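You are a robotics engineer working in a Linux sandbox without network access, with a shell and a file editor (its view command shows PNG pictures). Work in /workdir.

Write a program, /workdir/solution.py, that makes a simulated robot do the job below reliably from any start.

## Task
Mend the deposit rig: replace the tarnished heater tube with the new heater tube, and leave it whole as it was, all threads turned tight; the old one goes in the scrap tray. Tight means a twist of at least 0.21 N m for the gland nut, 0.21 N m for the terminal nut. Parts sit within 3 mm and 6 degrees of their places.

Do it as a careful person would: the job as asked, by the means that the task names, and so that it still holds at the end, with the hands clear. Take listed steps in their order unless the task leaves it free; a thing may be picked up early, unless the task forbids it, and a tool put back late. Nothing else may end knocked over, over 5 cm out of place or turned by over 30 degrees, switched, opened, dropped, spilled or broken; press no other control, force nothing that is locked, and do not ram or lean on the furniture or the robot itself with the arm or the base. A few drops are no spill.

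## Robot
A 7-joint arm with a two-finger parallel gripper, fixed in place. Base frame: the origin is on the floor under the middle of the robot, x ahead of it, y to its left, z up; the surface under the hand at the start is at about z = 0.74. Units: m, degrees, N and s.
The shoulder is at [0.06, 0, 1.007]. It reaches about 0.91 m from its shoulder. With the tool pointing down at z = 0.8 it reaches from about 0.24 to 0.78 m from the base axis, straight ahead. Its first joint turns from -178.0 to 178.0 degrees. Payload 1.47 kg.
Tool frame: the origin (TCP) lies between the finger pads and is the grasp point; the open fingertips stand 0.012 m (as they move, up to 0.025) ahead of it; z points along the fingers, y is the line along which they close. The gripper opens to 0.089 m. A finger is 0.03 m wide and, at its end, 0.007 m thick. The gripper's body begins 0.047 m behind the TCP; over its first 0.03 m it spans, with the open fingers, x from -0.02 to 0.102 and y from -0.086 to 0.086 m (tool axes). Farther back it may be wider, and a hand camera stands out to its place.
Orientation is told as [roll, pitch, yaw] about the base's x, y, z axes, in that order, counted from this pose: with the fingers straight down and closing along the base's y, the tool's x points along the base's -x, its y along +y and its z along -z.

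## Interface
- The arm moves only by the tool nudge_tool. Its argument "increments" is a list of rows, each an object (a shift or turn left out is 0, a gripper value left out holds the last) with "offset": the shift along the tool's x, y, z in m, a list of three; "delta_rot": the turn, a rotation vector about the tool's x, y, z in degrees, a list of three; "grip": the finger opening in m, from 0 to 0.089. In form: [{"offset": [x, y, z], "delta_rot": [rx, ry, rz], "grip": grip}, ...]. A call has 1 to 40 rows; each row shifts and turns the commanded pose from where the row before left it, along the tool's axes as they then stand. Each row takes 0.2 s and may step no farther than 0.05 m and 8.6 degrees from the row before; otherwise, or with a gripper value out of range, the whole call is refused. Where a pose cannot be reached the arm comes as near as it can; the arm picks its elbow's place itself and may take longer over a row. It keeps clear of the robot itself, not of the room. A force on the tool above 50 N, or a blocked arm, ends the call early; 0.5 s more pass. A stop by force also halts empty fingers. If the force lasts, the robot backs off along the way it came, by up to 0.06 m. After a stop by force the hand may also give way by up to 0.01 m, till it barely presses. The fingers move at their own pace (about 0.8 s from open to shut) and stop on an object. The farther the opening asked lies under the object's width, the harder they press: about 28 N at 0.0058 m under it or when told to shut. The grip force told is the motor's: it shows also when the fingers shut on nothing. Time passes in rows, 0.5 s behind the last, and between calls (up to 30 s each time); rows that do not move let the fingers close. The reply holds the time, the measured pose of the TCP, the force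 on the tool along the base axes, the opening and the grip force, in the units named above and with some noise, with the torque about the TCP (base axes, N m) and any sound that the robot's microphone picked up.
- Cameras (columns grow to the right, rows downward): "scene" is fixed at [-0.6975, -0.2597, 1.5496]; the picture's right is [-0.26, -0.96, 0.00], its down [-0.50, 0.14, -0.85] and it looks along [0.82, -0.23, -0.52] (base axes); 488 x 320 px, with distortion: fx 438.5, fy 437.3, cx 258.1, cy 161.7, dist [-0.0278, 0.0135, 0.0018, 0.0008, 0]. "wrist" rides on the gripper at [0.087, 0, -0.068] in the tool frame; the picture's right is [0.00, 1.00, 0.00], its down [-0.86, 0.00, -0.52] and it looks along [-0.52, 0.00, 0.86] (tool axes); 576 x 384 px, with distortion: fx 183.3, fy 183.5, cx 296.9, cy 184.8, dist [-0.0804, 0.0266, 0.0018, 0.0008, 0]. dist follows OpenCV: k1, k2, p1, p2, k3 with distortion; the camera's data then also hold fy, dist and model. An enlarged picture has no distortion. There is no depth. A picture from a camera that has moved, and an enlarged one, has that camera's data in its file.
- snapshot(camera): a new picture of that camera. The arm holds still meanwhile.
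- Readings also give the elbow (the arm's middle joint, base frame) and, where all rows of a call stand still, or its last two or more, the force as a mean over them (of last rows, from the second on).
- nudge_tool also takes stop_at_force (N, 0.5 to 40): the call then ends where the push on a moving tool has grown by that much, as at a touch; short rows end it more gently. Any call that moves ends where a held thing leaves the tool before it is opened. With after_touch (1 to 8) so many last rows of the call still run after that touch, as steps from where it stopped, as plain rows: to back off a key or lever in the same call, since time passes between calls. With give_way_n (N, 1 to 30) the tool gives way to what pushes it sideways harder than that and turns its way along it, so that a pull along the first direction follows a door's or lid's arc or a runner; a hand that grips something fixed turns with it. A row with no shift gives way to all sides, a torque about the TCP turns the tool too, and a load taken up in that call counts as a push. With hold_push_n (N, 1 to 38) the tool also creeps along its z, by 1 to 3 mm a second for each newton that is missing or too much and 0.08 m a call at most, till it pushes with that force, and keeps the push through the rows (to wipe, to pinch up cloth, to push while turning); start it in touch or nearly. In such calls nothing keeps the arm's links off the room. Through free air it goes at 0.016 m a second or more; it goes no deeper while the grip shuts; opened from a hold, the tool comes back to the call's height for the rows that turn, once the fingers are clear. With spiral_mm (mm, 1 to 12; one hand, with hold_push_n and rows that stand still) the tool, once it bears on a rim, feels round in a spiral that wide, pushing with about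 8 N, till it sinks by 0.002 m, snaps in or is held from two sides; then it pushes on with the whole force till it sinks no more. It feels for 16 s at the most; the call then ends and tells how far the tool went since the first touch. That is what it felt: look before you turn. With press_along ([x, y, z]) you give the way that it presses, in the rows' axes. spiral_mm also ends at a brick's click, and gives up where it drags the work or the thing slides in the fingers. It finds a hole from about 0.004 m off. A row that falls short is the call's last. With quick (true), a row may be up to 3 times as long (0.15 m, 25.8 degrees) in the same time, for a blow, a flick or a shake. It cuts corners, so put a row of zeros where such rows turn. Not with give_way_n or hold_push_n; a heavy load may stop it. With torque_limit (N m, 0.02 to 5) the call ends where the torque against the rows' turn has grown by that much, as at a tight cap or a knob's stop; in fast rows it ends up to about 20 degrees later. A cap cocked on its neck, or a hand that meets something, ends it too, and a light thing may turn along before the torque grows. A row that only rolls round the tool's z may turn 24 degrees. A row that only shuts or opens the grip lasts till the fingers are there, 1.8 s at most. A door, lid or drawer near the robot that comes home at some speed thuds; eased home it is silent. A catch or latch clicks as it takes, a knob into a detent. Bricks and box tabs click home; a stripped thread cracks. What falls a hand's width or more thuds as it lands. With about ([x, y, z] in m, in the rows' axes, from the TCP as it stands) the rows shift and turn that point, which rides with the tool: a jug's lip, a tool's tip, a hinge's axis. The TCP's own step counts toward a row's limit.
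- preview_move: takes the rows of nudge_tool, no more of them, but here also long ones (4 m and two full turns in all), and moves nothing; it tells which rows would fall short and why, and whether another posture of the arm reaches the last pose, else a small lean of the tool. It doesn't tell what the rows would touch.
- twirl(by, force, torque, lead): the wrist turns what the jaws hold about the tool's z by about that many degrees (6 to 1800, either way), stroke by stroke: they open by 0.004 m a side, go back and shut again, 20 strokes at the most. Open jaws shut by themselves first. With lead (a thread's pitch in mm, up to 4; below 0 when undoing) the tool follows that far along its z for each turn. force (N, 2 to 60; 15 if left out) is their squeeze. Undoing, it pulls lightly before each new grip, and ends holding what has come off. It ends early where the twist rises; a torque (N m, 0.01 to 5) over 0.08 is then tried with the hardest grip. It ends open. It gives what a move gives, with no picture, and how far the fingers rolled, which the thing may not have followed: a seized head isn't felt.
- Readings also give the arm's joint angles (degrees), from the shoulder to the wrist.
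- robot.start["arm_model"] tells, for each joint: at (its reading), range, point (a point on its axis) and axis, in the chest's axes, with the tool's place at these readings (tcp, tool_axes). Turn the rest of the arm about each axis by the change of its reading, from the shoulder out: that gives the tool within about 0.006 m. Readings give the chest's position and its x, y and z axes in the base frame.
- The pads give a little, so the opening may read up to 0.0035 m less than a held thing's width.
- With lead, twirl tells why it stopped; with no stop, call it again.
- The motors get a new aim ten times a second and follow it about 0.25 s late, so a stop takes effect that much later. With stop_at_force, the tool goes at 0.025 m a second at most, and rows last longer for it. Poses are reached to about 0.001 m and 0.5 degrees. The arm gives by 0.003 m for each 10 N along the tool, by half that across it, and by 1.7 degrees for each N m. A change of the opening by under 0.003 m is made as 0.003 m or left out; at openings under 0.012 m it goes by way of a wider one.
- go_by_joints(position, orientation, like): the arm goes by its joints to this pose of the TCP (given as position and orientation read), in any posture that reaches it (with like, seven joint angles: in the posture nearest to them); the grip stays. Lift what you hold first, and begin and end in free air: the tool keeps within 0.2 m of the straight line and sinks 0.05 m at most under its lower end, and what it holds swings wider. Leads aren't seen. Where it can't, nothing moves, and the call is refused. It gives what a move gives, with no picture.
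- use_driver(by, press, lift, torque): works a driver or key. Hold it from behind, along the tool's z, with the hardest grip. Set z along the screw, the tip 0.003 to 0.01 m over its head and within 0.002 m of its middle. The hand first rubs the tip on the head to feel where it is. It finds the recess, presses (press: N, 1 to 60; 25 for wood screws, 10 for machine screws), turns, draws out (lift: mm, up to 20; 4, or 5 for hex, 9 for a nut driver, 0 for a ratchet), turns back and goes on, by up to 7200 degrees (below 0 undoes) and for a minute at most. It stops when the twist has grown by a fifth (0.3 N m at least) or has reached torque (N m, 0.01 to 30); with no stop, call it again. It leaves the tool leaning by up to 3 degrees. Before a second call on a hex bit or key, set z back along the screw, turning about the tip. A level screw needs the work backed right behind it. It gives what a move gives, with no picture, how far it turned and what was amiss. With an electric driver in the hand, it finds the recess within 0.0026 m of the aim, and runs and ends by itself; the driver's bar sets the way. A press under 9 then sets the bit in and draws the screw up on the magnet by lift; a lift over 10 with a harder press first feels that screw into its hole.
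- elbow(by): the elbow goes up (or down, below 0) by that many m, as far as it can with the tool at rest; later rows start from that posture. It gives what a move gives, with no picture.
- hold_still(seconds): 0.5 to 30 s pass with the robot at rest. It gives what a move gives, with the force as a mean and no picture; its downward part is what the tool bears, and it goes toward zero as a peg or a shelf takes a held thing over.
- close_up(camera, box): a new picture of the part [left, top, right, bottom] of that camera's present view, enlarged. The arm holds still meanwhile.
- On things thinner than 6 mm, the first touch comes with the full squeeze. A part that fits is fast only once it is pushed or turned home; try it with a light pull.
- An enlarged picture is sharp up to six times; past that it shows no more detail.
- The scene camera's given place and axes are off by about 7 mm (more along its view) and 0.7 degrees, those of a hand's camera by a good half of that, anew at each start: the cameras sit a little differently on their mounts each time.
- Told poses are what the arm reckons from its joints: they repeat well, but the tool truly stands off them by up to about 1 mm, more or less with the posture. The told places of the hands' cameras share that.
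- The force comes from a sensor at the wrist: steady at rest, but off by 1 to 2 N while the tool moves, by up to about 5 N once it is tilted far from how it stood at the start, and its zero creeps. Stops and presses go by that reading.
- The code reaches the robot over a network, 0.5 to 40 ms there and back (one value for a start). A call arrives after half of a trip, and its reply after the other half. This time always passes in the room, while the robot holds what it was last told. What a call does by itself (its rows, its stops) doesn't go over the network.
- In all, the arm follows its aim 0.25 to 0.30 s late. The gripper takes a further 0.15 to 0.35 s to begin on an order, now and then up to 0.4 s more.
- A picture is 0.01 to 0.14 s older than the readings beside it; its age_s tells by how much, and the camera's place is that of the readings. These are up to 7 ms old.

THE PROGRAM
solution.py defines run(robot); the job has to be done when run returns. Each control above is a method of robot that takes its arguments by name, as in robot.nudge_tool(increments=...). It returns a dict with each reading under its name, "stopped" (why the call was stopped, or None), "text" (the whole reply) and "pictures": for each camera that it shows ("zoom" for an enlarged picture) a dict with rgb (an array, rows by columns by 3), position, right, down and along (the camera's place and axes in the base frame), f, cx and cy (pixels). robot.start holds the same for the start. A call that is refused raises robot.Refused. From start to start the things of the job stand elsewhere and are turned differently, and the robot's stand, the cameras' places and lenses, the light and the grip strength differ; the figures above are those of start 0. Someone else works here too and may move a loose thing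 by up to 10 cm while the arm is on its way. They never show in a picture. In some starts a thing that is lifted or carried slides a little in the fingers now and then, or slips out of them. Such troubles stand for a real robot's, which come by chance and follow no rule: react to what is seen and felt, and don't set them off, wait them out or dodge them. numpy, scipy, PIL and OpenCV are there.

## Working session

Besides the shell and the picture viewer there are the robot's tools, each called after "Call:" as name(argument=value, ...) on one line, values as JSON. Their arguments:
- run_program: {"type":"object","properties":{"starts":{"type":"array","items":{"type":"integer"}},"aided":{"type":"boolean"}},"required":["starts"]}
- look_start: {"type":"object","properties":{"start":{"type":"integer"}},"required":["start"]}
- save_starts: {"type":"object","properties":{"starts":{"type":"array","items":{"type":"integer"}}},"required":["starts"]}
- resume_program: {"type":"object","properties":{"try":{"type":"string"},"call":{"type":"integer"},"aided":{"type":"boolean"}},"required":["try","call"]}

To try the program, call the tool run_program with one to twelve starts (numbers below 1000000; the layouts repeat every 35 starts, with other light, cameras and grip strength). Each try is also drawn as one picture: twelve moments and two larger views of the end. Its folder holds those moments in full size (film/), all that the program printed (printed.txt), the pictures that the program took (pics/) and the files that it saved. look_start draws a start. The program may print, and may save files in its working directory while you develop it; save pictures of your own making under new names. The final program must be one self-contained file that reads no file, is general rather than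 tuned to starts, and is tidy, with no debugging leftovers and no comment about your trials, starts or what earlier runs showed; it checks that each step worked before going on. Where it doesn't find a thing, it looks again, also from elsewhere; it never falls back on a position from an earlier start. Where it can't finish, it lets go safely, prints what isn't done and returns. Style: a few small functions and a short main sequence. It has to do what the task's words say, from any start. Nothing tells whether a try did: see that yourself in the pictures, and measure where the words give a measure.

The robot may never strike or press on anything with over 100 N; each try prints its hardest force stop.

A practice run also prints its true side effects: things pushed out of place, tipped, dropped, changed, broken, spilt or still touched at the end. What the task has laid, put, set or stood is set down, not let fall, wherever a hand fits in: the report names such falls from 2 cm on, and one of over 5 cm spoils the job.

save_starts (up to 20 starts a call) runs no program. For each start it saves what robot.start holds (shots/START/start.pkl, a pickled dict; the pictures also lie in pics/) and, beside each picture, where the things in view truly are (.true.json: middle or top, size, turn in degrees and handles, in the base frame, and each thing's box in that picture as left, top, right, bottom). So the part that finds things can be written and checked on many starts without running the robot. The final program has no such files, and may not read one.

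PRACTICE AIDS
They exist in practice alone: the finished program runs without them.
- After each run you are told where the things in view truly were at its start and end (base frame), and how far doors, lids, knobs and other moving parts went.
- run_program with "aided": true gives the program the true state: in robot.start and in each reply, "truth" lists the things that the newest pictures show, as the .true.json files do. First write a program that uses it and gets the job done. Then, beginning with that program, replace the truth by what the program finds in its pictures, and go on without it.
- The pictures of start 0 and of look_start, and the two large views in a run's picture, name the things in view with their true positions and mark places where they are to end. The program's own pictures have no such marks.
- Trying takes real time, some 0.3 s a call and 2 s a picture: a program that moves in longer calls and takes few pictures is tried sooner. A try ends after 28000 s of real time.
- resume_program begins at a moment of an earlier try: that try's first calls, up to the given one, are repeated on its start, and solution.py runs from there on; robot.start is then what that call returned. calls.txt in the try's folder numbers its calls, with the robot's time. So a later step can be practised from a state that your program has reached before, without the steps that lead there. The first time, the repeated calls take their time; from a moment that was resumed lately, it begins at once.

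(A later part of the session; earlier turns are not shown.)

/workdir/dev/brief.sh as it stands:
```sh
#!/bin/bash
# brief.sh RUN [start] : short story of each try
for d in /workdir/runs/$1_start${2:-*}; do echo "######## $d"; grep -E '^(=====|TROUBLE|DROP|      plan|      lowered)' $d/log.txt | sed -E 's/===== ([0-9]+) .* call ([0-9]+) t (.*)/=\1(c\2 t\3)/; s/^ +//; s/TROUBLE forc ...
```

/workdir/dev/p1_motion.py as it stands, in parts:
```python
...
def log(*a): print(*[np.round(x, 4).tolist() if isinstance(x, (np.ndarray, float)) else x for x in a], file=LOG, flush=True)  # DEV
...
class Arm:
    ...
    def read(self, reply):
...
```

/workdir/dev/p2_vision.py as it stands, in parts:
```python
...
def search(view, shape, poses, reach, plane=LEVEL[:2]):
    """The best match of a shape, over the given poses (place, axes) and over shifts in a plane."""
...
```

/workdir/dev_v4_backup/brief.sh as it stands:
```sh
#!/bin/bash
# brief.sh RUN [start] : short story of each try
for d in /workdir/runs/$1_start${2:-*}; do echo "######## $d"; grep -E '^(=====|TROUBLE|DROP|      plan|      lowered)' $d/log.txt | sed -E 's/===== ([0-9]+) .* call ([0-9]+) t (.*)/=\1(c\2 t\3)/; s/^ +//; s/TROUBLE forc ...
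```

Call:
run_program(starts=[70,71,72,73,74,75,76,77,78,79,80,81], aided=true)

```text
start 70: the program ran to its end; ended at 1673 s after 489 calls; force stops 0; side effects: none; picture: runs/030_start70/film.png
truly, at the start (base frame, m): new heater tube middle [0.509, -0.551, 0.824], turned 176.0 degrees; bus bar middle [0.37, -0.565, 0.895], turned -90.0 degrees; gland nut middle [0.37, -0.51, 0.867], turned -90.0 degrees; terminal nut middle [0.37, -0.565, 0.908], turned -90.0 degrees; tarnished heater tube middle [0.37, -0.51, 0.834], turned -90.0 degrees; tray top [0.12, -0.55, 0.744], turned 180.0 degrees
truly, at the end (base frame, m): new heater tube middle [0.37, -0.51, 0.835], turned 137.0 degrees; bus bar middle [0.37, -0.565, 0.895], turned -90.0 degrees; gland nut middle [0.37, -0.51, 0.867], turned 8.0 degrees; terminal nut middle [0.37, -0.565, 0.908], turned -39.0 degrees; tarnished heater tube middle [0.119, -0.552, 0.747], turned -90.0 degrees; tray top [0.12, -0.55, 0.744], turned -180.0 degrees; scrap tray middle [0.12, -0.55, 0.751], turned -180.0 degrees; leaflet middle [0.284, -0.828, 0.873], turned -168.0 degrees; heater tube holder middle [0.533, -0.553, 0.762], turned 176.0 degrees
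Mishap: the gland nut has not come off its thread.
Mishap: forced drop.
Mishap: forced drop.
Mishap: the fingers met something at the bus bar.
Mishap: forced drop.
Mishap: forced drop.
Mishap: a move was stopped: stopped in row 12: the held thing left the tool.
The rig is mended.

start 71: the program ran to its end; ended at 1263 s after 337 calls; force stops 0; side effects: none; picture: runs/030_start71/film.png
truly, at the start (base frame, m): new heater tube middle [0.262, 0.587, 0.824], turned -54.0 degrees; bus bar middle [0.385, 0.555, 0.895], turned 45.0 degrees; gland nut middle [0.346, 0.516, 0.867], turned 45.0 degrees; terminal nut middle [0.385, 0.555, 0.908], turned 45.0 degrees; tarnished heater tube middle [0.346, 0.516, 0.834], turned 45.0 degrees; tray top [0.552, 0.368, 0.744], turned -45.0 degrees
truly, at the end (base frame, m): new heater tube middle [0.346, 0.516, 0.835], turned -77.0 degrees; bus bar middle [0.386, 0.555, 0.895], turned 45.0 degrees; gland nut middle [0.346, 0.516, 0.867], turned -127.0 degrees; terminal nut middle [0.385, 0.555, 0.908], turned -35.0 degrees; tarnished heater tube middle [0.548, 0.365, 0.747], turned 44.0 degrees; tray top [0.552, 0.368, 0.744], turned -45.0 degrees; scrap tray middle [0.552, 0.368, 0.751], turned -45.0 degrees; heater tube holder middle [0.248, 0.606, 0.762], turned -54.0 degrees; leaflet middle [0.543, 0.751, 0.873], turned -33.0 degrees
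Mishap: forced drop.
Mishap: forced drop.
The rig is mended.

start 72: the program ran to its end; ended at 904 s after 359 calls; force stops 0; side effects: ht gland on the floor; picture: runs/030_start72/film.png
truly, at the start (base frame, m): new heater tube middle [0.695, -0.266, 0.824], turned -68.0 degrees; bus bar middle [0.565, -0.33, 0.895], turned 0.0 degrees; gland nut middle [0.51, -0.33, 0.867], turned 0.0 degrees; terminal nut middle [0.565, -0.33, 0.908], turned 0.0 degrees; tray top [0.55, -0.58, 0.744], turned -90.0 degrees
truly, at the end (base frame, m): new heater tube middle [0.695, -0.266, 0.824], turned -68.0 degrees; insulator bush middle [0.51, -0.33, 0.865], turned 0.0 degrees; bus bar middle [0.436, -0.502, 0.756], turned 7.0 degrees; terminal nut middle [0.371, -0.467, 0.748], turned 40.0 degrees; tarnished heater tube middle [0.51, -0.33, 0.834], turned 0.0 degrees; tray top [0.551, -0.58, 0.744], turned -90.0 degrees; heater tube holder middle [0.686, -0.244, 0.762], turned -68.0 degrees; scrap tray middle [0.551, -0.58, 0.751], turned -90.0 degrees; leaflet middle [0.918, -0.2, 0.873], turned -92.0 degrees
Mishap: forced drop.
Mishap: forced drop.
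Mishap: the gland nut was not found.
Mishap: the gland nut was not found.
Mishap: the gland nut was not found.
Mishap: the gland nut was not found.
Not done: take off the gland nut; take off the insulator bush; put the tarnished tube in the scrap tray; fit the new tube; put back the insulator bush; put back the gland nut; put back the bus bar; put back the terminal nut; check that the tarnished tube is still in the tray

start 73: the program ran to its end; ended at 741 s after 267 calls; force stops 0; side effects: none; picture: runs/030_start73/film.png
truly, at the start (base frame, m): new heater tube middle [0.536, 0.196, 0.824], turned -72.0 degrees; bus bar middle [0.665, 0.07, 0.895], turned 0.0 degrees; gland nut middle [0.61, 0.07, 0.867], turned 0.0 degrees; terminal nut middle [0.665, 0.07, 0.908], turned 0.0 degrees; tarnished heater tube middle [0.61, 0.07, 0.834], turned 0.0 degrees; tray top [0.65, -0.18, 0.744], turned -90.0 degrees; heater tube holder middle [0.528, 0.219, 0.762], turned -72.0 degrees
truly, at the end (base frame, m): new heater tube middle [0.61, 0.07, 0.835], turned -90.0 degrees; insulator bush middle [0.61, 0.07, 0.865], turned 151.0 degrees; bus bar middle [0.469, -0.134, 0.745], turned 0.0 degrees; gland nut middle [0.47, 0.04, 0.753], turned -69.0 degrees; terminal nut middle [0.472, -0.055, 0.748], turned 96.0 degrees; tarnished heater tube middle [0.651, -0.182, 0.747], turned 0.0 degrees; tray top [0.65, -0.18, 0.744], turned -90.0 degrees; heater tube holder middle [0.528, 0.219, 0.762], turned -72.0 degrees; scrap tray middle [0.65, -0.18, 0.751], turned -90.0 degrees; leaflet middle [0.957, 0.096, 0.873], turned -103.0 degrees
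Mishap: forced drop.
Mishap: forced drop.
Mishap: a pose is out of reach.
Mishap: a pose is out of reach.
Mishap: a pose is out of reach.
Mishap: a pose is out of reach.
Not done: put back the insulator bush; put back the gland nut; put back the bus bar; put back the terminal nut; check that the tarnished tube is still in the tray

start 74: the program ran to its end; ended at 1150 s after 411 calls; force stops 0; side effects: none; picture: runs/030_start74/film.png
truly, at the start (base frame, m): new heater tube middle [0.67, 0.276, 0.824], turned -67.0 degrees; bus bar middle [0.665, 0.07, 0.895], turned 0.0 degrees; gland nut middle [0.61, 0.07, 0.867], turned 0.0 degrees; terminal nut middle [0.665, 0.07, 0.908], turned 0.0 degrees; tray top [0.65, -0.18, 0.744], turned -90.0 degrees; heater tube holder middle [0.661, 0.298, 0.762], turned -67.0 degrees
truly, at the end (base frame, m): new heater tube middle [0.61, 0.07, 0.834], turned -90.0 degrees; bus bar middle [0.629, -0.006, 0.745], turned 3.0 degrees; gland nut middle [0.61, 0.07, 0.867], turned 57.0 degrees; terminal nut middle [0.47, -0.065, 0.748], turned 93.0 degrees; tarnished heater tube middle [0.656, -0.182, 0.747], turned 0.0 degrees; tray top [0.65, -0.18, 0.744], turned -90.0 degrees; scrap tray middle [0.65, -0.18, 0.751], turned -90.0 degrees; heater tube holder middle [0.661, 0.298, 0.762], turned -67.0 degrees; leaflet middle [0.939, 0.056, 0.873], turned -78.0 degrees
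Mishap: forced drop.
Mishap: forced drop.
Mishap: the bus bar is not in the fingers.
Mishap: the fingers met something at the bus bar.
Mishap: forced drop.
Mishap: the bus bar is not in the fingers.
Mishap: the bus bar is not in the fingers.
Not done: put back the bus bar; put back the terminal nut; check that the tarnished tube is still in the tray

start 75: the program ran to its end; ended at 2545 s after 743 calls; force stops 0; side effects: none; picture: runs/030_start75/film.png
truly, at the start (base frame, m): new heater tube middle [0.245, 0.533, 0.824], turned -41.0 degrees; bus bar middle [0.421, 0.52, 0.895], turned 45.0 degrees; gland nut middle [0.382, 0.481, 0.867], turned 45.0 degrees; terminal nut middle [0.421, 0.52, 0.908], turned 45.0 degrees; tarnished heater tube middle [0.382, 0.481, 0.834], turned 45.0 degrees; tray top [0.587, 0.332, 0.744], turned -45.0 degrees; heater tube holder middle [0.227, 0.548, 0.762], turned -41.0 degrees
truly, at the end (base frame, m): 
Mishap: forced drop.
Mishap: forced drop.
Mishap: forced drop.
Mishap: forced drop.
Mishap: the gland nut has not come tight.
Mishap: the gland nut does not go on.
Mishap: the terminal nut was not found.
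Mishap: the terminal nut was not found.
Mishap: the terminal nut was not found.
Mishap: the terminal nut was not found.
Mishap: the terminal nut was not found.
Not done: put back the terminal nut; check that the tarnished tube is still in the tray

start 76: the program ran to its end; ended at 1313 s after 353 calls; force stops 0; side effects: none; picture: runs/030_start76/film.png
truly, at the start (base frame, m): new heater tube middle [0.639, -0.288, 0.824], turned -157.0 degrees; bus bar middle [0.52, -0.421, 0.895], turned -45.0 degrees; gland nut middle [0.481, -0.382, 0.867], turned -45.0 degrees; terminal nut middle [0.52, -0.421, 0.908], turned -45.0 degrees; tray top [0.332, -0.587, 0.744], turned -135.0 degrees
truly, at the end (base frame, m): new heater tube middle [0.481, -0.382, 0.835], turned 171.0 degrees; bus bar middle [0.52, -0.421, 0.895], turned -45.0 degrees; gland nut middle [0.481, -0.382, 0.867], turned -66.0 degrees; terminal nut middle [0.52, -0.421, 0.908], turned 57.0 degrees; tarnished heater tube middle [0.333, -0.588, 0.747], turned -45.0 degrees; tray top [0.332, -0.587, 0.744], turned -135.0 degrees; scrap tray middle [0.332, -0.587, 0.751], turned -135.0 degrees; leaflet middle [0.717, -0.618, 0.873], turned -150.0 degrees; heater tube holder middle [0.661, -0.278, 0.762], turned -157.0 degrees
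Mishap: forced drop.
Mishap: forced drop.
Mishap: forced drop.
The rig is mended.

start 77: the program ran to its end; ended at 1333 s after 483 calls; force stops 0; side effects: none; picture: runs/030_start77/film.png
truly, at the start (base frame, m): new heater tube middle [0.43, 0.467, 0.824], turned -112.0 degrees; bus bar middle [0.565, 0.27, 0.895], turned 0.0 degrees; gland nut middle [0.51, 0.27, 0.867], turned 0.0 degrees; terminal nut middle [0.565, 0.27, 0.908], turned 0.0 degrees; tarnished heater tube middle [0.51, 0.27, 0.834], turned 0.0 degrees; tray top [0.55, 0.02, 0.744], turned -90.0 degrees; scrap tray middle [0.55, 0.02, 0.751], turned -90.0 degrees
truly, at the end (base frame, m): new heater tube middle [0.51, 0.27, 0.834], turned 10.0 degrees; bus bar middle [0.565, 0.27, 0.895], turned -1.0 degrees; gland nut middle [0.51, 0.27, 0.867], turned 87.0 degrees; terminal nut middle [0.565, 0.27, 0.908], turned -70.0 degrees; tarnished heater tube middle [0.551, 0.02, 0.747], turned -1.0 degrees; tray top [0.55, 0.02, 0.744], turned -90.0 degrees; scrap tray middle [0.55, 0.02, 0.751], turned -90.0 degrees; leaflet middle [0.847, 0.351, 0.873], turned -109.0 degrees; heater tube holder middle [0.439, 0.489, 0.762], turned -112.0 degrees
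Mishap: forced drop.
Mishap: forced drop.
Mishap: forced drop.
Mishap: forced drop.
Mishap: forced drop.
Mishap: forced drop.
The rig is mended.

start 78: the program ran to its end; ended at 1277 s after 390 calls; force stops 0; side effects: none; picture: runs/030_start78/film.png
truly, at the start (base frame, m): new heater tube middle [0.356, 0.451, 0.824], turned -57.0 degrees; bus bar middle [0.527, 0.484, 0.895], turned 45.0 degrees; gland nut middle [0.488, 0.445, 0.867], turned 45.0 degrees; terminal nut middle [0.527, 0.484, 0.908], turned 45.0 degrees; tarnished heater tube middle [0.488, 0.446, 0.834], turned 45.0 degrees; tray top [0.693, 0.297, 0.744], turned -45.0 degrees; scrap tray middle [0.693, 0.297, 0.751], turned -45.0 degrees; heater tube holder middle [0.343, 0.471, 0.762], turned -57.0 degrees
truly, at the end (base frame, m): new heater tube middle [0.488, 0.446, 0.835], turned -70.0 degrees; bus bar middle [0.527, 0.484, 0.895], turned 46.0 degrees; gland nut middle [0.488, 0.445, 0.867], turned 157.0 degrees; terminal nut middle [0.527, 0.484, 0.908], turned 107.0 degrees; tarnished heater tube middle [0.696, 0.297, 0.747], turned 45.0 degrees; tray top [0.694, 0.298, 0.744], turned -45.0 degrees; scrap tray middle [0.694, 0.298, 0.751], turned -45.0 degrees; heater tube holder middle [0.341, 0.475, 0.762], turned -57.0 degrees; leaflet middle [0.768, 0.668, 0.873], turned -38.0 degrees
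Mishap: forced drop.
Mishap: forced drop.
Mishap: forced drop.
Mishap: forced drop.
Mishap: the bus bar is not in the fingers.
The rig is mended.

start 79: the program ran to its end; ended at 2146 s after 652 calls; force stops 0; side effects: none; picture: runs/030_start79/film.png
truly, at the start (base frame, m): new heater tube middle [0.676, 0.057, 0.824], turned -57.0 degrees; bus bar middle [0.565, -0.13, 0.895], turned 0.0 degrees; gland nut middle [0.51, -0.13, 0.867], turned 0.0 degrees; terminal nut middle [0.565, -0.13, 0.908], turned 0.0 degrees; tray top [0.55, -0.38, 0.744], turned -90.0 degrees
truly, at the end (base frame, m): new heater tube middle [0.51, -0.13, 0.835], turned -149.0 degrees; bus bar middle [0.566, -0.13, 0.895], turned 0.0 degrees; gland nut middle [0.51, -0.13, 0.867], turned 81.0 degrees; terminal nut middle [0.565, -0.13, 0.908], turned 96.0 degrees; tarnished heater tube middle [0.552, -0.383, 0.747], turned 0.0 degrees; tray top [0.55, -0.38, 0.744], turned -90.0 degrees; scrap tray middle [0.55, -0.38, 0.751], turned -90.0 degrees; leaflet middle [0.906, -0.139, 0.873], turned -86.0 degrees
Mishap: forced drop.
Mishap: forced drop.
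Mishap: forced drop.
Mishap: forced drop.
Mishap: forced drop.
Mishap: forced drop.
Mishap: the gland nut has not come tight.
Mishap: the gland nut does not go on.
Mishap: forced drop.
The rig is mended.

start 80: the program ran to its end; ended at 1325 s after 404 calls; force stops 0; side effects: none; picture: runs/030_start80/film.png
truly, at the start (base frame, m): new heater tube middle [0.524, -0.311, 0.824], turned -112.0 degrees; bus bar middle [0.52, -0.492, 0.895], turned -45.0 degrees; gland nut middle [0.481, -0.453, 0.867], turned -45.0 degrees; terminal nut middle [0.52, -0.492, 0.908], turned -45.0 degrees; tray top [0.332, -0.658, 0.744], turned -135.0 degrees
truly, at the end (base frame, m): new heater tube middle [0.48, -0.453, 0.835], turned -135.0 degrees; bus bar middle [0.52, -0.492, 0.895], turned -45.0 degrees; gland nut middle [0.481, -0.453, 0.867], turned 63.0 degrees; terminal nut middle [0.52, -0.492, 0.908], turned -34.0 degrees; tarnished heater tube middle [0.332, -0.66, 0.747], turned -45.0 degrees; tray top [0.333, -0.658, 0.744], turned -135.0 degrees; scrap tray middle [0.333, -0.658, 0.751], turned -135.0 degrees; leaflet middle [0.683, -0.675, 0.873], turned -146.0 degrees; heater tube holder middle [0.533, -0.288, 0.762], turned -112.0 degrees
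Mishap: forced drop.
Mishap: forced drop.
Mishap: a move was stopped: stopped in row 7: the held thing left the tool.
Mishap: forced drop.
Mishap: forced drop.
Mishap: the bus bar is not in the fingers.
Mishap: forced drop.
The rig is mended.

start 81: the program ran to its end; ended at 865 s after 349 calls; force stops 0; side effects: ht used was dropped, not set down; picture: runs/030_start81/film.png
truly, at the start (base frame, m): new heater tube middle [0.618, -0.131, 0.824], turned -61.0 degrees; bus bar middle [0.615, -0.28, 0.895], turned 0.0 degrees; gland nut middle [0.56, -0.28, 0.867], turned 0.0 degrees; terminal nut middle [0.615, -0.28, 0.908], turned 0.0 degrees; tray top [0.6, -0.53, 0.744], turned -90.0 degrees
truly, at the end (base frame, m): new heater tube middle [0.618, -0.131, 0.824], turned -61.0 degrees; insulator bush middle [0.361, -0.452, 0.748], turned 0.0 degrees; bus bar middle [0.421, -0.522, 0.745], turned 0.0 degrees; gland nut middle [0.421, -0.346, 0.753], turned 42.0 degrees; terminal nut middle [0.421, -0.416, 0.748], turned 50.0 degrees; tarnished heater tube middle [0.609, -0.246, 0.753], turned 159.0 degrees; tray top [0.6, -0.53, 0.744], turned -90.0 degrees; scrap tray middle [0.6, -0.53, 0.751], turned -90.0 degrees; heater tube holder middle [0.606, -0.11, 0.762], turned -61.0 degrees; leaflet middle [0.862, -0.407, 0.873], turned -82.0 degrees
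Mishap: forced drop.
Mishap: the tarnished tube is not in the fingers.
Mishap: the tarnished tube is not in the fingers.
Mishap: the tarnished tube is not in the fingers.
Mishap: the tarnished tube is not in the fingers.
Not done: put the tarnished tube in the scrap tray; fit the new tube; put back the insulator bush; put back the gland nut; put back the bus bar; put back the terminal nut; check that the tarnished tube is still in the tray
```

```bash
cd /workdir; echo '### 73'; grep -v '^   \.' runs/030_start73/log.txt | awk '/===== 7/,0' | cut -c1-200 | head -24; echo '### 70'; awk '/===== 3/,/===== 4/' runs/030_start70/log.txt | grep -E 'rolled|TROUBLE|seen|plan' | cut -c1-250
```

```text
### 73
===== 7 put back the insulator bush call 171 t 595.4
      sight 27 0.7421 0.7913 [0.4096, -0.0665, 0.7398] z [0.0057, 0.0048, 1.0] yaw 0.0631
   seen insulator bush [0.4096, -0.0665, 0.7398] [[0.41, -0.066, 0.748], [0.74, 0.757], 0.0, 0]
      plan 0 0 uv [-0.2, -0.136] side 0 lean 0 top 1 ready
DROP insulator bush at uv [-0.1997, -0.1363] z 0.9286
TROUBLE forced drop
      sight 29 0.5035 0.6643 [0.3945, -0.0446, 0.7398] z [-0.0117, -0.0626, 0.998] yaw 1.6673
   seen insulator bush [0.3945, -0.0446, 0.7398] [[0.392, -0.043, 0.748], [0.74, 0.757], 62.0, 180]
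      sight 30 0.6783 0.8883 [0.3918, -0.0434, 0.7574] z [0.0139, -0.0015, -0.9999] yaw -179.9814
   seen insulator bush [0.3918, -0.0434, 0.7574] [[0.392, -0.043, 0.748], [0.74, 0.757], 62.0, 180]
      plan 150 150 uv [-0.207, -0.113] side 0 lean 8 top -1 
      plan 20 20 uv [-0.154, -0.31] side 0 lean -62 top 0 
      lowered insulator bush [0.4619, -0.2411, 0.7531]
      sight 31 0.6761 0.7577 [0.4588, -0.2378, 0.7467] z [0.99, 0.1406, -0.0111] yaw -174.1217
   seen insulator bush [0.4588, -0.2378, 0.7467] [[0.468, -0.236, 0.747], [0.738, 0.756], 98.0, 90]
      plan 10 10 uv [-0.132, -0.305] side 8 lean 17 top 0 ready
TROUBLE a pose is out of reach
      sight 33 0.6654 0.7473 [0.459, -0.2378, 0.7472] z [0.9906, 0.1363, -0.0127] yaw -174.6649
   seen insulator bush [0.459, -0.2378, 0.7472] [[0.468, -0.236, 0.747], [0.738, 0.756], 98.0, 90]
      plan 24 24 uv [-0.139, -0.306] side 8 lean 17 top 0 ready
TROUBLE a pose is out of reach
      sight 35 0.6647 0.7442 [0.4591, -0.2376, 0.7469] z [0.9899, 0.1406, -0.0163] yaw -175.4723
   seen insulator bush [0.4591, -0.2376, 0.7469] [[0.468, -0.236, 0.747], [0.738, 0.756], 98.0, 90]
      plan 24 24 uv [-0.125, -0.303] side 8 lean 17 top 0 ready
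### 70
   seen gland nut [0.3702, -0.5094, 0.8544] [[0.37, -0.51, 0.867], [0.855, 0.88], -90.0, 0]
   .  t 386.5 [0.3703, -0.5097, 0.8924] [-0.3, 0.6, -60.9] F [-0.4, -0.4, -0.2] T [0.05, -0.06, 0.0] w 0.0456 0.1 q7 -173.2  fingers rolled: -930.0 | strokes: 6
   .  t 458.4 [0.3705, -0.5098, 0.895] [0.5, -1.4, 130.8] F [-0.2, -0.4, -0.4] T [0.05, -0.02, -0.01] w 0.046 0.1 q7 -15.2  fingers rolled: -612.0 | strokes: 6
   .  t 522.6 [0.3704, -0.5098, 0.8962] [0.7, 1.3, 18.5] F [-0.3, -0.4, -0.3] T [0.04, -0.05, -0.01] w 0.0452 0.0 q7 90.0  fingers rolled: -488.0 | strokes: 7
   .  t 594.9 [0.371, -0.5095, 0.8976] [1.6, 0.7, 54.1] F [0.0, -0.5, 0.0] T [0.08, 0.01, -0.02] w 0.0452 0.1 q7 57.0  fingers rolled: -578.0 | strokes: 8
   .  t 665.5 [0.3714, -0.5091, 0.8962] [0.9, 1.7, 40.8] F [-0.2, -0.5, 0.0] T [0.06, -0.02, -0.01] w 0.0456 0.2 q7 69.7  fingers rolled: -529.0 | strokes: 8
   .  t 715.4 [0.3707, -0.5097, 0.8949] [-0.6, -2.4, -155.7] F [-0.2, -0.4, -0.2] T [0.05, -0.02, -0.03] w 0.0444 0.1 q7 -83.5 STOP it turns too hard, or the strokes slip, at about 0.49 N m fingers rolled: -308.0 | strokes: 7
TROUBLE the gland nut has not come off its thread
   seen gland nut [0.3702, -0.5094, 0.8602] [[0.37, -0.51, 0.873], [0.861, 0.886], -155.0, 0]
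   .  t 783.9 [0.3704, -0.5097, 0.8996] [0.1, -0.2, 119.2] F [-0.3, -0.4, -1.4] T [0.05, -0.04, -0.02] w 0.0296 27.7 q7 -4.5 STOP it has come off its thread and is still held fingers rolled: -390.0 | strokes: 6
      plan 13 12 uv [-0.14, -0.065] side 30 lean 0 top 1 
TROUBLE forced drop
   seen gland nut None [[0.334, -0.257, 0.753], [0.74, 0.765], 16.0, 0]
   seen gland nut None [[0.334, -0.257, 0.753], [0.74, 0.765], 16.0, 0]
   seen gland nut None [[0.334, -0.257, 0.753], [0.74, 0.765], 16.0, 0]
   seen gland nut None [[0.334, -0.257, 0.753], [0.74, 0.765], 16.0, 0]
   seen gland nut [0.3334, -0.2562, 0.7398] [[0.334, -0.257, 0.753], [0.74, 0.765], 16.0, 0]
```

```bash
cd /workdir; echo '### 74'; grep -v '^   \.' runs/030_start74/log.txt | awk '/===== 9/,0' | grep -E 'plan|TROUBLE|DROP|seen bus bar \[' | cut -c1-200; echo '### 81'; awk '/===== 5/,0' runs/030_start81/log.txt | grep -E 'plan|TROUBLE|DROP|seen tarnished tube \[|STOP' | cut -c1-220; echo '### 75'; dev/brief.sh 030 75; dev/brief.sh 030 79;  dev/brief.sh 030 72
```

```text
### 74
   seen bus bar [0.4694, -0.1693, 0.74] [[0.468, -0.169, 0.745], [0.74, 0.75], 0.0, 0]
      plan 0 0 uv [-0.141, -0.239] side 0 lean 0 top 1 ready
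TROUBLE the bus bar is not in the fingers
   seen bus bar [0.4866, -0.1537, 0.7507] [[0.517, -0.133, 0.745], [0.74, 0.75], -2.0, 0]
   seen bus bar [0.5124, -0.1545, 0.7508] [[0.517, -0.133, 0.745], [0.74, 0.75], -2.0, 0]
      plan 150 150 uv [-0.098, -0.219] side -2 lean 0 top 0 
TROUBLE the fingers met something at the bus bar
   seen bus bar [0.5188, -0.1334, 0.7404] [[0.517, -0.133, 0.745], [0.74, 0.75], -2.0, 0]
   seen bus bar [0.5188, -0.1334, 0.7405] [[0.517, -0.133, 0.745], [0.74, 0.75], -2.0, 0]
      plan 0 0 uv [-0.091, -0.203] side -2 lean 0 top 1 ready
DROP bus bar at uv [0.0557, 0.0004] z 0.9593
TROUBLE forced drop
   seen bus bar [0.6531, 0.0663, 0.7592] [[0.517, -0.134, 0.938], [0.932, 0.943], -2.0, 0]
   seen bus bar [0.6305, 0.0676, 0.7588] [[0.517, -0.134, 0.938], [0.932, 0.943], -2.0, 0]
   seen bus bar [0.624, -0.006, 0.7406] [[0.517, -0.134, 0.938], [0.932, 0.943], -2.0, 0]
      plan 226 226 uv [-0.065, -0.079] side 2 lean -45 top 1 
TROUBLE the bus bar is not in the fingers
   seen bus bar [0.6271, -0.006, 0.7404] [[0.626, -0.005, 0.745], [0.74, 0.75], 2.0, 180]
      plan 338 226 uv [-0.062, -0.079] side 2 lean -45 top 1 
TROUBLE the bus bar is not in the fingers
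### 81
   seen tarnished tube [0.5614, -0.2798, 0.7555] [[0.56, -0.28, 0.835], [0.754, 0.915], 0.0, 0]
DROP tarnished tube at uv [-0.0104, -0.0279] z 1.0686
TROUBLE forced drop
   seen tarnished tube [0.5099, -0.3303, 0.7428] [[0.612, -0.247, 0.753], [0.749, 0.757], 158.0, 90]
   seen tarnished tube [0.582, -0.3224, 0.7506] [[0.612, -0.247, 0.753], [0.749, 0.757], 158.0, 90]
   seen tarnished tube [0.582, -0.3224, 0.7505] [[0.612, -0.247, 0.753], [0.749, 0.757], 158.0, 90]
   seen tarnished tube [0.5477, -0.4235, 0.7427] [[0.612, -0.247, 0.753], [0.749, 0.757], 158.0, 90]
   seen tarnished tube [0.582, -0.3223, 0.7529] [[0.612, -0.247, 0.753], [0.749, 0.757], 158.0, 90]
      plan 370 208 uv [0.019, -0.051] side -112 lean 17 top 0 
   .  t 595.2 [0.5793, -0.3303, 0.7783] [0.2, -17.1, 68.6] F [-0.2, 0.0, 0.9] T [-0.04, 0.0, -0.01] w 0.022 0.2 q7 61.1 STOP stopped in row 5: the force on the tool changed by as much as was asked 
TROUBLE the tarnished tube is not in the fingers
   seen tarnished tube [0.5106, -0.3305, 0.7426] [[0.61, -0.246, 0.753], [0.749, 0.757], 159.0, 90]
   seen tarnished tube [0.5106, -0.3305, 0.743] [[0.61, -0.246, 0.753], [0.749, 0.757], 159.0, 90]
   seen tarnished tube [0.5477, -0.4237, 0.7427] [[0.61, -0.246, 0.753], [0.749, 0.757], 159.0, 90]
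   seen tarnished tube [0.5805, -0.322, 0.7517] [[0.61, -0.246, 0.753], [0.749, 0.757], 159.0, 90]
      plan 474 208 uv [0.017, -0.05] side -112 lean 17 top 0 
   .  t 672.0 [0.5776, -0.3298, 0.7784] [0.1, -17.0, 68.7] F [-0.1, -0.2, 1.2] T [-0.02, 0.03, -0.01] w 0.022 0.2 q7 61.4 STOP stopped in row 5: the force on the tool changed by as much as was asked 
TROUBLE the tarnished tube is not in the fingers
   seen tarnished tube [0.4996, -0.3309, 0.743] [[0.61, -0.246, 0.753], [0.749, 0.757], 159.0, 90]
   seen tarnished tube [0.5103, -0.3304, 0.7427] [[0.61, -0.246, 0.753], [0.749, 0.757], 159.0, 90]
   seen tarnished tube [0.5473, -0.4232, 0.7428] [[0.61, -0.246, 0.753], [0.749, 0.757], 159.0, 90]
   seen tarnished tube [0.5478, -0.423, 0.7426] [[0.61, -0.246, 0.753], [0.749, 0.757], 159.0, 90]
   seen tarnished tube [0.7804, -0.491, 0.7437] [[0.61, -0.246, 0.753], [0.749, 0.757], 159.0, 90]
   seen tarnished tube [0.7795, -0.4866, 0.7443] [[0.61, -0.246, 0.753], [0.749, 0.757], 159.0, 90]
   seen tarnished tube [0.5804, -0.322, 0.7518] [[0.61, -0.246, 0.753], [0.749, 0.757], 159.0, 90]
      plan 500 236 uv [0.013, -0.06] side 68 lean -45 top 0 
   .  t 765.2 [0.5738, -0.3402, 0.7787] [0.0, 45.1, -111.1] F [-0.3, 0.2, 1.0] T [-0.02, 0.01, -0.01] w 0.022 0.2 q7 -121.8 STOP stopped in row 5: the force on the tool changed by as much as was asked 
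TROUBLE the tarnished tube is not in the fingers
   seen tarnished tube [0.5105, -0.3306, 0.7427] [[0.61, -0.246, 0.753], [0.749, 0.757], 159.0, 90]
   seen tarnished tube [0.5111, -0.3309, 0.7435] [[0.61, -0.246, 0.753], [0.749, 0.757], 159.0, 90]
   seen tarnished tube [0.3281, -0.5345, 0.7436] [[0.61, -0.246, 0.753], [0.749, 0.757], 159.0, 90]
   seen tarnished tube [0.3293, -0.5347, 0.7429] [[0.61, -0.246, 0.753], [0.749, 0.757], 159.0, 90]
   seen tarnished tube [0.5108, -0.3303, 0.7431] [[0.61, -0.246, 0.753], [0.749, 0.757], 159.0, 90]
   seen tarnished tube [0.5808, -0.3223, 0.7513] [[0.61, -0.246, 0.753], [0.749, 0.757], 159.0, 90]
      plan 567 208 uv [0.018, -0.051] side -112 lean 17 top 0 
   .  t 858.4 [0.5781, -0.3305, 0.7781] [0.2, -16.9, 68.9] F [-0.5, -0.3, 1.3] T [0.03, -0.01, -0.01] w 0.022 0.4 q7 62.9 STOP stopped in row 5: the force on the tool changed by as much as was asked 
TROUBLE the tarnished tube is not in the fingers
### 75
######## /workdir/runs/030_start75
=2(c60 t291.1);plan 11 11 uv [-0.139, -0.205] side 0 lean 0 top 1 ;DROP bus bar at uv [-0.0946, -0.1598] z 0.9582;
=3(c83 t335.6);plan 26 21 uv [-0.14, -0.064] side 111 lean 0 top 1 ;DROP gland nut at uv [-0.0475, -0.0223] z 0.9644;
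=7(c205 t1025.8);plan 0 0 uv [-0.14, -0.064] side 0 lean 0 top 1 ready;DROP insulator bush at uv [-0.1401, -0.0641] z 0.962;plan 150 150 uv [-0.263, -0.112] side 0 lean 8 top -1 ;plan 17 17 uv [-0.154, -0.275] side 0 lean -62 top 0 ;low 0.7527;plan 10 10 uv [-0.131, -0.276] side -3 lean 17 top 0 ready;low 0.8666
=8(c279 t1142.2);plan 33 25 uv [-0.133, 0.051] side 148 lean -17 top 0 ready;DROP gland nut at uv [-0.1331, 0.0508] z 0.8912;plan 19 11 uv [-0.302, 0.157] side 166 lean 17 top 0 ready;low 0.8741;TROUBLE the gland nut has not come tight;low 0.8739;low 0.8737;low 0.873;low 0.8729;low 0.8725;TROUBLE the gland nut does not go on;plan 12 12 uv [-0.14, -0.065] side 0 lean 0 top 1 ;low 0.7389;plan 151 150 uv [-0.128, -0.067] side -15 lean 8 top -1 ;plan 16 15 uv [-0.151, -0.027] side -15 lean -62 top 0 ;low 0.7623;plan 83 25 uv [-0.141, -0.029] side 166 lean -17 top 0 ready;low 0.8623
=10(c457 t2102.8);TROUBLE the terminal nut was not found;TROUBLE the terminal nut was not found;TROUBLE the terminal nut was not found;TROUBLE the terminal nut was not found;TROUBLE the terminal nut was not found;
Not done: put back the terminal nut; check that the tarnished tube is still in the tray
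######## /workdir/runs/030_start79
=1(c42 t72.4);plan 19 14 uv [-0.14, -0.1] side 94 lean 0 top 1 ;DROP terminal nut at uv [-0.1405, -0.1] z 0.8976;
=2(c83 t309.9);plan 11 11 uv [-0.14, -0.205] side 0 lean 0 top 1 ;DROP bus bar at uv [-0.1408, -0.2045] z 0.896;
=3(c104 t343.6);plan 21 18 uv [-0.14, -0.135] side 51 lean 0 top 1 ;DROP gland nut at uv [-0.1168, -0.1127] z 0.9655;
=4(c142 t526.4);plan 9 9 uv [-0.14, -0.135] side 0 lean 0 top 1 ;DROP insulator bush at uv [-0.1406, -0.1345] z 0.8719;
=5(c179 t571.0);DROP tarnished tube at uv [-0.0065, -0.0563] z 1.0554;plan 202 199 uv [0.052, 0.092] side 72 lean 8 top 0 ;low 0.7473
=6(c269 t717.4);DROP new tube at uv [0.001, 0.0003] z 1.0288;low 0.8087;low 0.7571
=8(c360 t869.8);plan 153 150 uv [-0.123, 0.004] side -60 lean 8 top -1 ;plan 22 17 uv [-0.137, -0.054] side -105 lean -62 top 0 ;low 0.7627;plan 31 25 uv [-0.126, -0.05] side -107 lean -17 top 0 ready;low 0.8745;TROUBLE the gland nut has not come tight;low 0.8738;low 0.8738;low 0.8735;low 0.8733;low 0.8733;TROUBLE the gland nut does not go on;plan 9 9 uv [-0.141, -0.135] side 0 lean 0 top 1 ;low 0.7397;plan 150 150 uv [-0.129, -0.135] side 0 lean 8 top -1 ;plan 11 11 uv [-0.152, -0.1] side 0 lean -62 top 0 ;low 0.7623;plan 11 11 uv [-0.143, -0.097] side -1 lean 17 top 0 ready;low 0.8611
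=10(c590 t1906.0);plan 1 0 uv [-0.038, -0.13] side -15 lean 0 top 1 ready;DROP terminal nut at uv [-0.0381, -0.1298] z 0.9605;plan 0 0 uv [-0.039, -0.129] side 0 lean 0 top 1 ready;low 0.9074
The rig is mended.
######## /workdir/runs/030_start72
=2(c59 t287.4);plan 13 13 uv [-0.14, -0.24] side 0 lean 0 top 1 ;DROP bus bar at uv [-0.0964, -0.1862] z 0.9581;
=3(c82 t330.3);plan 23 21 uv [-0.14, -0.065] side 40 lean 0 top 1 ;DROP gland nut at uv [-0.0811, -0.0386] z 0.9646;TROUBLE the gland nut was not found;TROUBLE the gland nut was not found;TROUBLE the gland nut was not found;TROUBLE the gland nut was not found;
Not done: take off the gland nut; take off the insulator bush; put the tarnished tube in the scrap tray; fit the new tube; put back the insulator bush; put back the gland nut; put back the bus bar; put back the terminal nut; check that the tarnished tube is still in the tray
```

```bash
cd /workdir; awk '/===== 7/,0' runs/030_start73/log.txt | awk '/plan 10 10/,0' | head -14 | cut -c1-420; echo; awk '/===== 10/,0' runs/030_start75/log.txt | grep -v '^   \.' | head -24 | cut -c1-200; grep -E 'lowered terminal|seen terminal' runs/030_start75/log.txt | head -3
```

```text
      plan 10 10 uv [-0.132, -0.305] side 8 lean 17 top 0 ready
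   .  t 659.0 [0.4701, -0.2416, 0.9853] [-0.1, -0.1, -179.7] F [0.2, -0.4, -0.2] T [0.06, 0.05, 0.0] w 0.0307 0.0 q7 145.7  
   .  t 660.4 [0.4751, -0.236, 0.9865] [0.1, -12.6, -173.8] F [0.0, -0.3, -0.6] T [0.05, 0.05, 0.0] w 0.0307 0.2 q7 141.2  out of reach, approached as far as the arm can: row 4 (row 4: joint 5, 6 at its end (1 is at the shoulder); short by 0.003 m and 5.0 degrees)
   .  t 660.4 [0.4751, -0.236, 0.9865] [0.1, -12.6, -173.8] F [0.0, -0.3, -0.6] T [0.05, 0.05, 0.0] w 0.0307 0.2 q7 141.2  out of reach, approached as far as the arm can: row 4 (row 4: joint 5, 6 at its end (1 is at the shoulder); short by 0.003 m and 5.0 degrees)
TROUBLE a pose is out of reach
   .  t 661.5 [0.475, -0.2362, 0.9866] [0.1, -12.5, -173.9] F [-0.1, -0.3, -0.7] T [0.07, 0.03, -0.01] w 0.0307 0.1 q7 141.2  
   .  t 662.5 [0.4751, -0.2362, 0.9866] [0.2, -12.5, -173.9] F [-0.1, -0.3, -0.7] T [0.05, 0.02, -0.01] w 0.0307 0.2 q7 141.2  
   .  t 663.7 [0.475, -0.2362, 0.9866] [0.1, -12.5, -173.9] F [0.0, -0.3, -0.7] T [0.06, 0.04, -0.01] w 0.0468 0.0 q7 141.2  
   .  t 664.5 [0.4751, -0.2362, 0.9866] [0.2, -12.5, -173.9] F [0.1, -0.3, -0.7] T [0.05, 0.05, -0.01] w 0.0468 0.0 q7 141.2  
   .  t 665.7 [0.4672, -0.2361, 0.9851] [-0.2, -0.3, -179.8] F [0.2, 0.2, -0.4] T [-0.02, 0.04, 0.01] w 0.0468 0.0 q7 138.1  
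   .  t 666.5 [0.4674, -0.2374, 0.9856] [-0.2, 0.2, -179.8] F [0.3, -0.1, -0.2] T [0.03, 0.06, 0.0] w 0.0468 0.1 q7 137.8  
   .  t 667.5 [0.4673, -0.2373, 0.9853] [-0.2, 0.1, -179.8] F [0.3, -0.1, -0.1] T [0.03, 0.07, 0.0] w 0.0468 0.0 q7 137.8  
      sight 33 0.6654 0.7473 [0.459, -0.2378, 0.7472] z [0.9906, 0.1363, -0.0127] yaw -174.6649
   seen insulator bush [0.459, -0.2378, 0.7472] [[0.468, -0.236, 0.747], [0.738, 0.756], 98.0, 90]

===== 10 put back the terminal nut call 457 t 2102.8
      sight 64 0.0547 0.0 [0.3899, 0.2767, 0.7539] z [-0.8728, -0.4881, -0.0003] yaw 29.1081
   seen terminal nut None [[0.191, 0.126, 0.054], [0.046, 0.063], -36.0, 0]
      sight 65 0.301 0.0011 [0.4173, 0.5233, 0.9114] z [0.0, 0.0, 1.0] yaw 45.0868
   seen terminal nut None [[0.191, 0.126, 0.054], [0.046, 0.063], -36.0, 0]
      sight 66 0.2881 0.0006 [0.417, 0.5229, 0.9106] z [0.0, 0.0, 1.0] yaw 45.0868
   seen terminal nut None [[0.191, 0.126, 0.054], [0.046, 0.063], -36.0, 0]
   hints 67 [] [[0.191, 0.126, 0.054], [0.046, 0.063], -36.0, 0]
   hints 68 [] [[0.191, 0.126, 0.054], [0.046, 0.063], -36.0, 0]
   hints 69 [] [[0.191, 0.126, 0.054], [0.046, 0.063], -36.0, 0]
   hints 70 [] [[0.191, 0.126, 0.054], [0.046, 0.063], -36.0, 0]
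   hints 71 [] [[0.191, 0.126, 0.054], [0.046, 0.063], -36.0, 0]
   hints 72 [] [[0.191, 0.126, 0.054], [0.046, 0.063], -36.0, 0]
   hints 73 [] [[0.191, 0.126, 0.054], [0.046, 0.063], -36.0, 0]
   hints 74 [] [[0.191, 0.126, 0.054], [0.046, 0.063], -36.0, 0]
   hints 75 [] [[0.191, 0.126, 0.054], [0.046, 0.063], -36.0, 0]
   hints 76 [] [[0.191, 0.126, 0.054], [0.046, 0.063], -36.0, 0]
TROUBLE the terminal nut was not found
      sight 78 0.0574 0.0 [0.4014, 0.2678, 0.754] z [-0.9499, 0.3125, -0.0005] yaw -18.1262
   seen terminal nut None [[0.191, 0.126, 0.054], [0.046, 0.063], -36.0, 0]
      sight 79 0.2855 0.0012 [0.4175, 0.5232, 0.9128] z [0.0, 0.0, 1.0] yaw 45.0868
   seen terminal nut None [[0.191, 0.126, 0.054], [0.046, 0.063], -36.0, 0]
      sight 80 0.2845 0.0005 [0.4171, 0.5233, 0.9112] z [0.0, 0.0, 1.0] yaw 45.0868
   seen terminal nut None [[0.191, 0.126, 0.054], [0.046, 0.063], -36.0, 0]
   seen terminal nut [0.4206, 0.5197, 0.8998] [[0.421, 0.52, 0.908], [0.9, 0.917], 45.0, 0]
      lowered terminal nut [0.3793, 0.2871, 0.7388]
   seen terminal nut None [[0.191, 0.126, 0.054], [0.046, 0.063], -36.0, 0]
```

View /workdir/runs/030_start75/film.png

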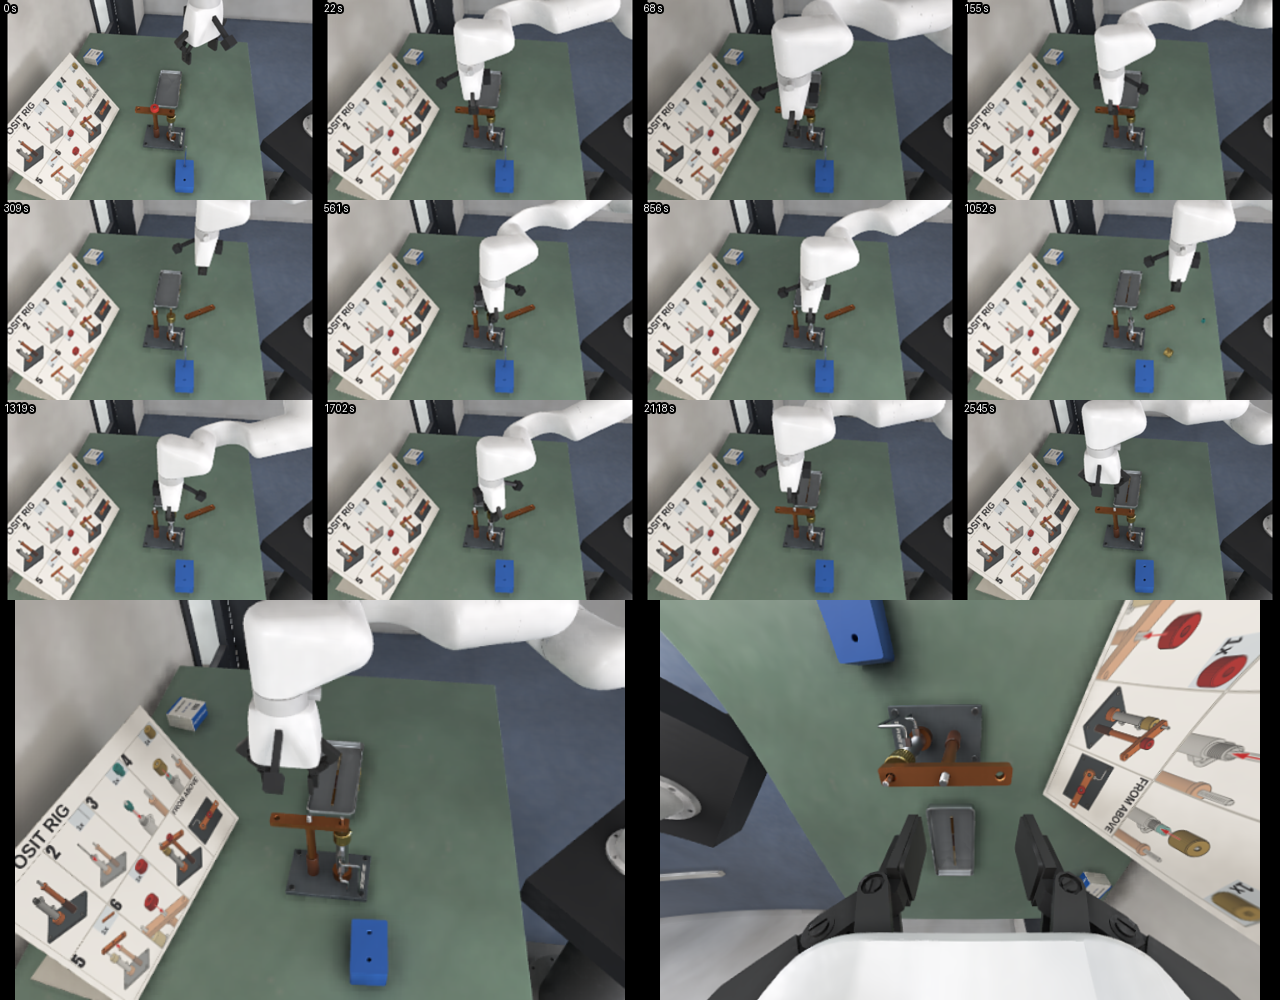

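```bash
cd /workdir; python - <<'E'
import re,glob,ast,numpy as np
for f in sorted(glob.glob('runs/02[689]_*/log.txt')+glob.glob('runs/030_*/log.txt')):
    L=open(f).read().split('\n'); step=None; out=[]; c=None
    for l in L:
        if l.startswith('====='): step=int(l.split()[1])
        if step!=3: continue
        m=re.search(r'seen gland nut (\[[^\]]*\])',l)
        if m: c=np.array(ast.literal_eval(m.group(1)))
        m=re.search(r't [\d.]+ (\[[^\]]*\]) (\[[^\]]*\]).*fingers rolled: ([-\d.]+) \| strokes: (\d+)',l)
        if m:
            p=np.array(ast.literal_eval(m.group(1))); o=ast.literal_eval(m.group(2))
            out.append(f"{-int(float(m.group(3)))}/{m.group(4)} d{np.hypot(*(p-c)[:2])*1000:.1f} t{np.hypot(o[0],o[1]):.1f} z{(p[2]-.88)*1000:.0f}"+('!' if 'STOP' in l and 'come off' not in l else ''))
    print(f[5:16].replace('start',''),' | '.join(out))
E
```

```text
026_0/ 930/6 d0.9 t0.4 z12 | 700/5 d0.4 t0.4 z16 | 900/7 d0.7 t0.9 z24
026_2/ 851/7 d0.1 t0.7 z8 | 710/5 d0.4 t0.0 z11 | 180/2 d0.5 t0.0 z16
026_5/ 921/7 d0.5 t0.4 z11 | 720/5 d0.4 t0.2 z14 | 420/5 d1.0 t0.4 z19
026_6/ 890/6 d0.6 t0.5 z9 | 710/5 d0.8 t0.7 z12 | 720/5 d0.2 t0.8 z19
028_12 901/7 d0.4 t0.5 z11 | 720/5 d0.1 t0.7 z15 | 382/6 d0.2 t0.5 z20
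028_13 910/6 d0.3 t1.0 z12 | 710/5 d0.7 t0.9 z16 | 487/8 d0.6 t0.6 z16 | 504/8 d0.2 t0.7 z16 | 432/8 d1.1 t0.6 z15 | 260/2 d1.0 t0.7 z19 | 486/7 d0.7 t0.0 z15 | 180/2 d0.2 t0.2 z20
028_14 
028_15 910/6 d1.1 t0.5 z11 | 700/5 d0.7 t0.2 z13 | 358/6 d0.9 t0.5 z14 | 499/7 d0.7 t0.5 z15 | 160/2 d1.4 t0.4 z19
028_16 851/7 d0.9 t0.6 z11 | 720/5 d0.2 t0.4 z13 | 379/6 d0.6 t0.1 z20 | 312/6 d0.3 t0.3 z19
028_17 880/6 d0.1 t0.3 z11 | 710/5 d0.8 t0.5 z19
029_36 920/6 d0.8 t0.5 z11 | 720/5 d0.7 t0.2 z14 | 180/2 d0.8 t0.4 z19
029_38 920/6 d0.4 t0.3 z12 | 720/5 d0.1 t0.6 z20
029_39 920/6 d0.6 t0.3 z11 | 720/5 d0.7 t0.3 z18
029_42 900/6 d0.2 t0.4 z11 | 710/5 d0.2 t0.6 z18
029_47 951/7 d0.9 t0.6 z11 | 710/5 d0.4 t0.6 z15 | 420/5 d0.9 t0.4 z19
029_48 910/6 d0.3 t0.4 z12 | 710/5 d0.1 t0.8 z20
029_49 900/6 d0.6 t0.7 z11 | 700/5 d0.6 t0.5 z18
029_50 910/6 d0.3 t0.4 z10 | 700/5 d0.5 t0.2 z18
029_51 851/7 d0.4 t0.7 z12 | 720/5 d0.5 t0.5 z19
029_52 880/6 d1.0 t0.8 z11 | 710/5 d1.1 t0.3 z14 | 319/7 d0.8 t0.4 z15 | 412/6 d0.8 t0.8 z19
029_53 731/6 d0.2 t0.3 z11 | 880/6 d0.8 t0.4 z15 | 180/2 d0.8 t0.6 z19
029_54 880/6 d0.1 t0.7 z12 | 880/6 d0.8 t0.3 z19
030_70 930/6 d0.3 t0.7 z12 | 612/6 d0.5 t1.5 z15 | 488/7 d0.4 t1.5 z16 | 578/8 d0.8 t1.7 z18 | 529/8 d1.2 t1.9 z16 | 308/7 d0.6 t2.5 z15! | 390/6 d0.4 t0.2 z20
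030_71 920/6 d0.3 t0.6 z10 | 720/5 d0.5 t1.0 z13 | 357/6 d1.0 t0.8 z15 | 180/2 d0.4 t0.9 z19
030_72 850/6 d0.4 t0.6 z11 | 720/5 d0.2 t0.0 z19
030_73 741/6 d1.1 t0.5 z10 | 720/5 d0.9 t0.2 z19
030_74 920/6 d1.1 t0.7 z12 | 720/5 d0.2 t0.5 z21
030_75 920/6 d0.2 t0.8 z10 | 622/6 d0.4 t1.1 z14 | 881/7 d0.5 t1.7 z19 | 721/6 d0.6 t1.7 z18 | 721/6 d0.4 t2.0 z18 | 442/8 d0.6 t2.4 z15 | 502/9 d0.4 t2.5 z18 | 200/2 d1.8 t2.3 z18
030_76 890/6 d0.4 t0.9 z11 | 710/5 d0.8 t0.9 z14 | 301/7 d0.3 t0.6 z15 | 707/9 d1.4 t0.4 z17 | 140/2 d0.7 t0.4 z18
030_77 771/6 d0.2 t0.3 z12 | 890/6 d1.0 t0.2 z20
030_78 900/6 d0.2 t0.5 z11 | 720/5 d0.2 t0.6 z19
030_79 861/7 d0.3 t0.5 z11 | 720/5 d0.7 t0.2 z19
030_80 891/7 d1.2 t0.7 z12 | 710/5 d0.4 t0.4 z19 | 342/6 d0.4 t0.2 z19
030_81 880/6 d0.4 t0.6 z11 | 700/5 d0.9 t0.4 z18
```

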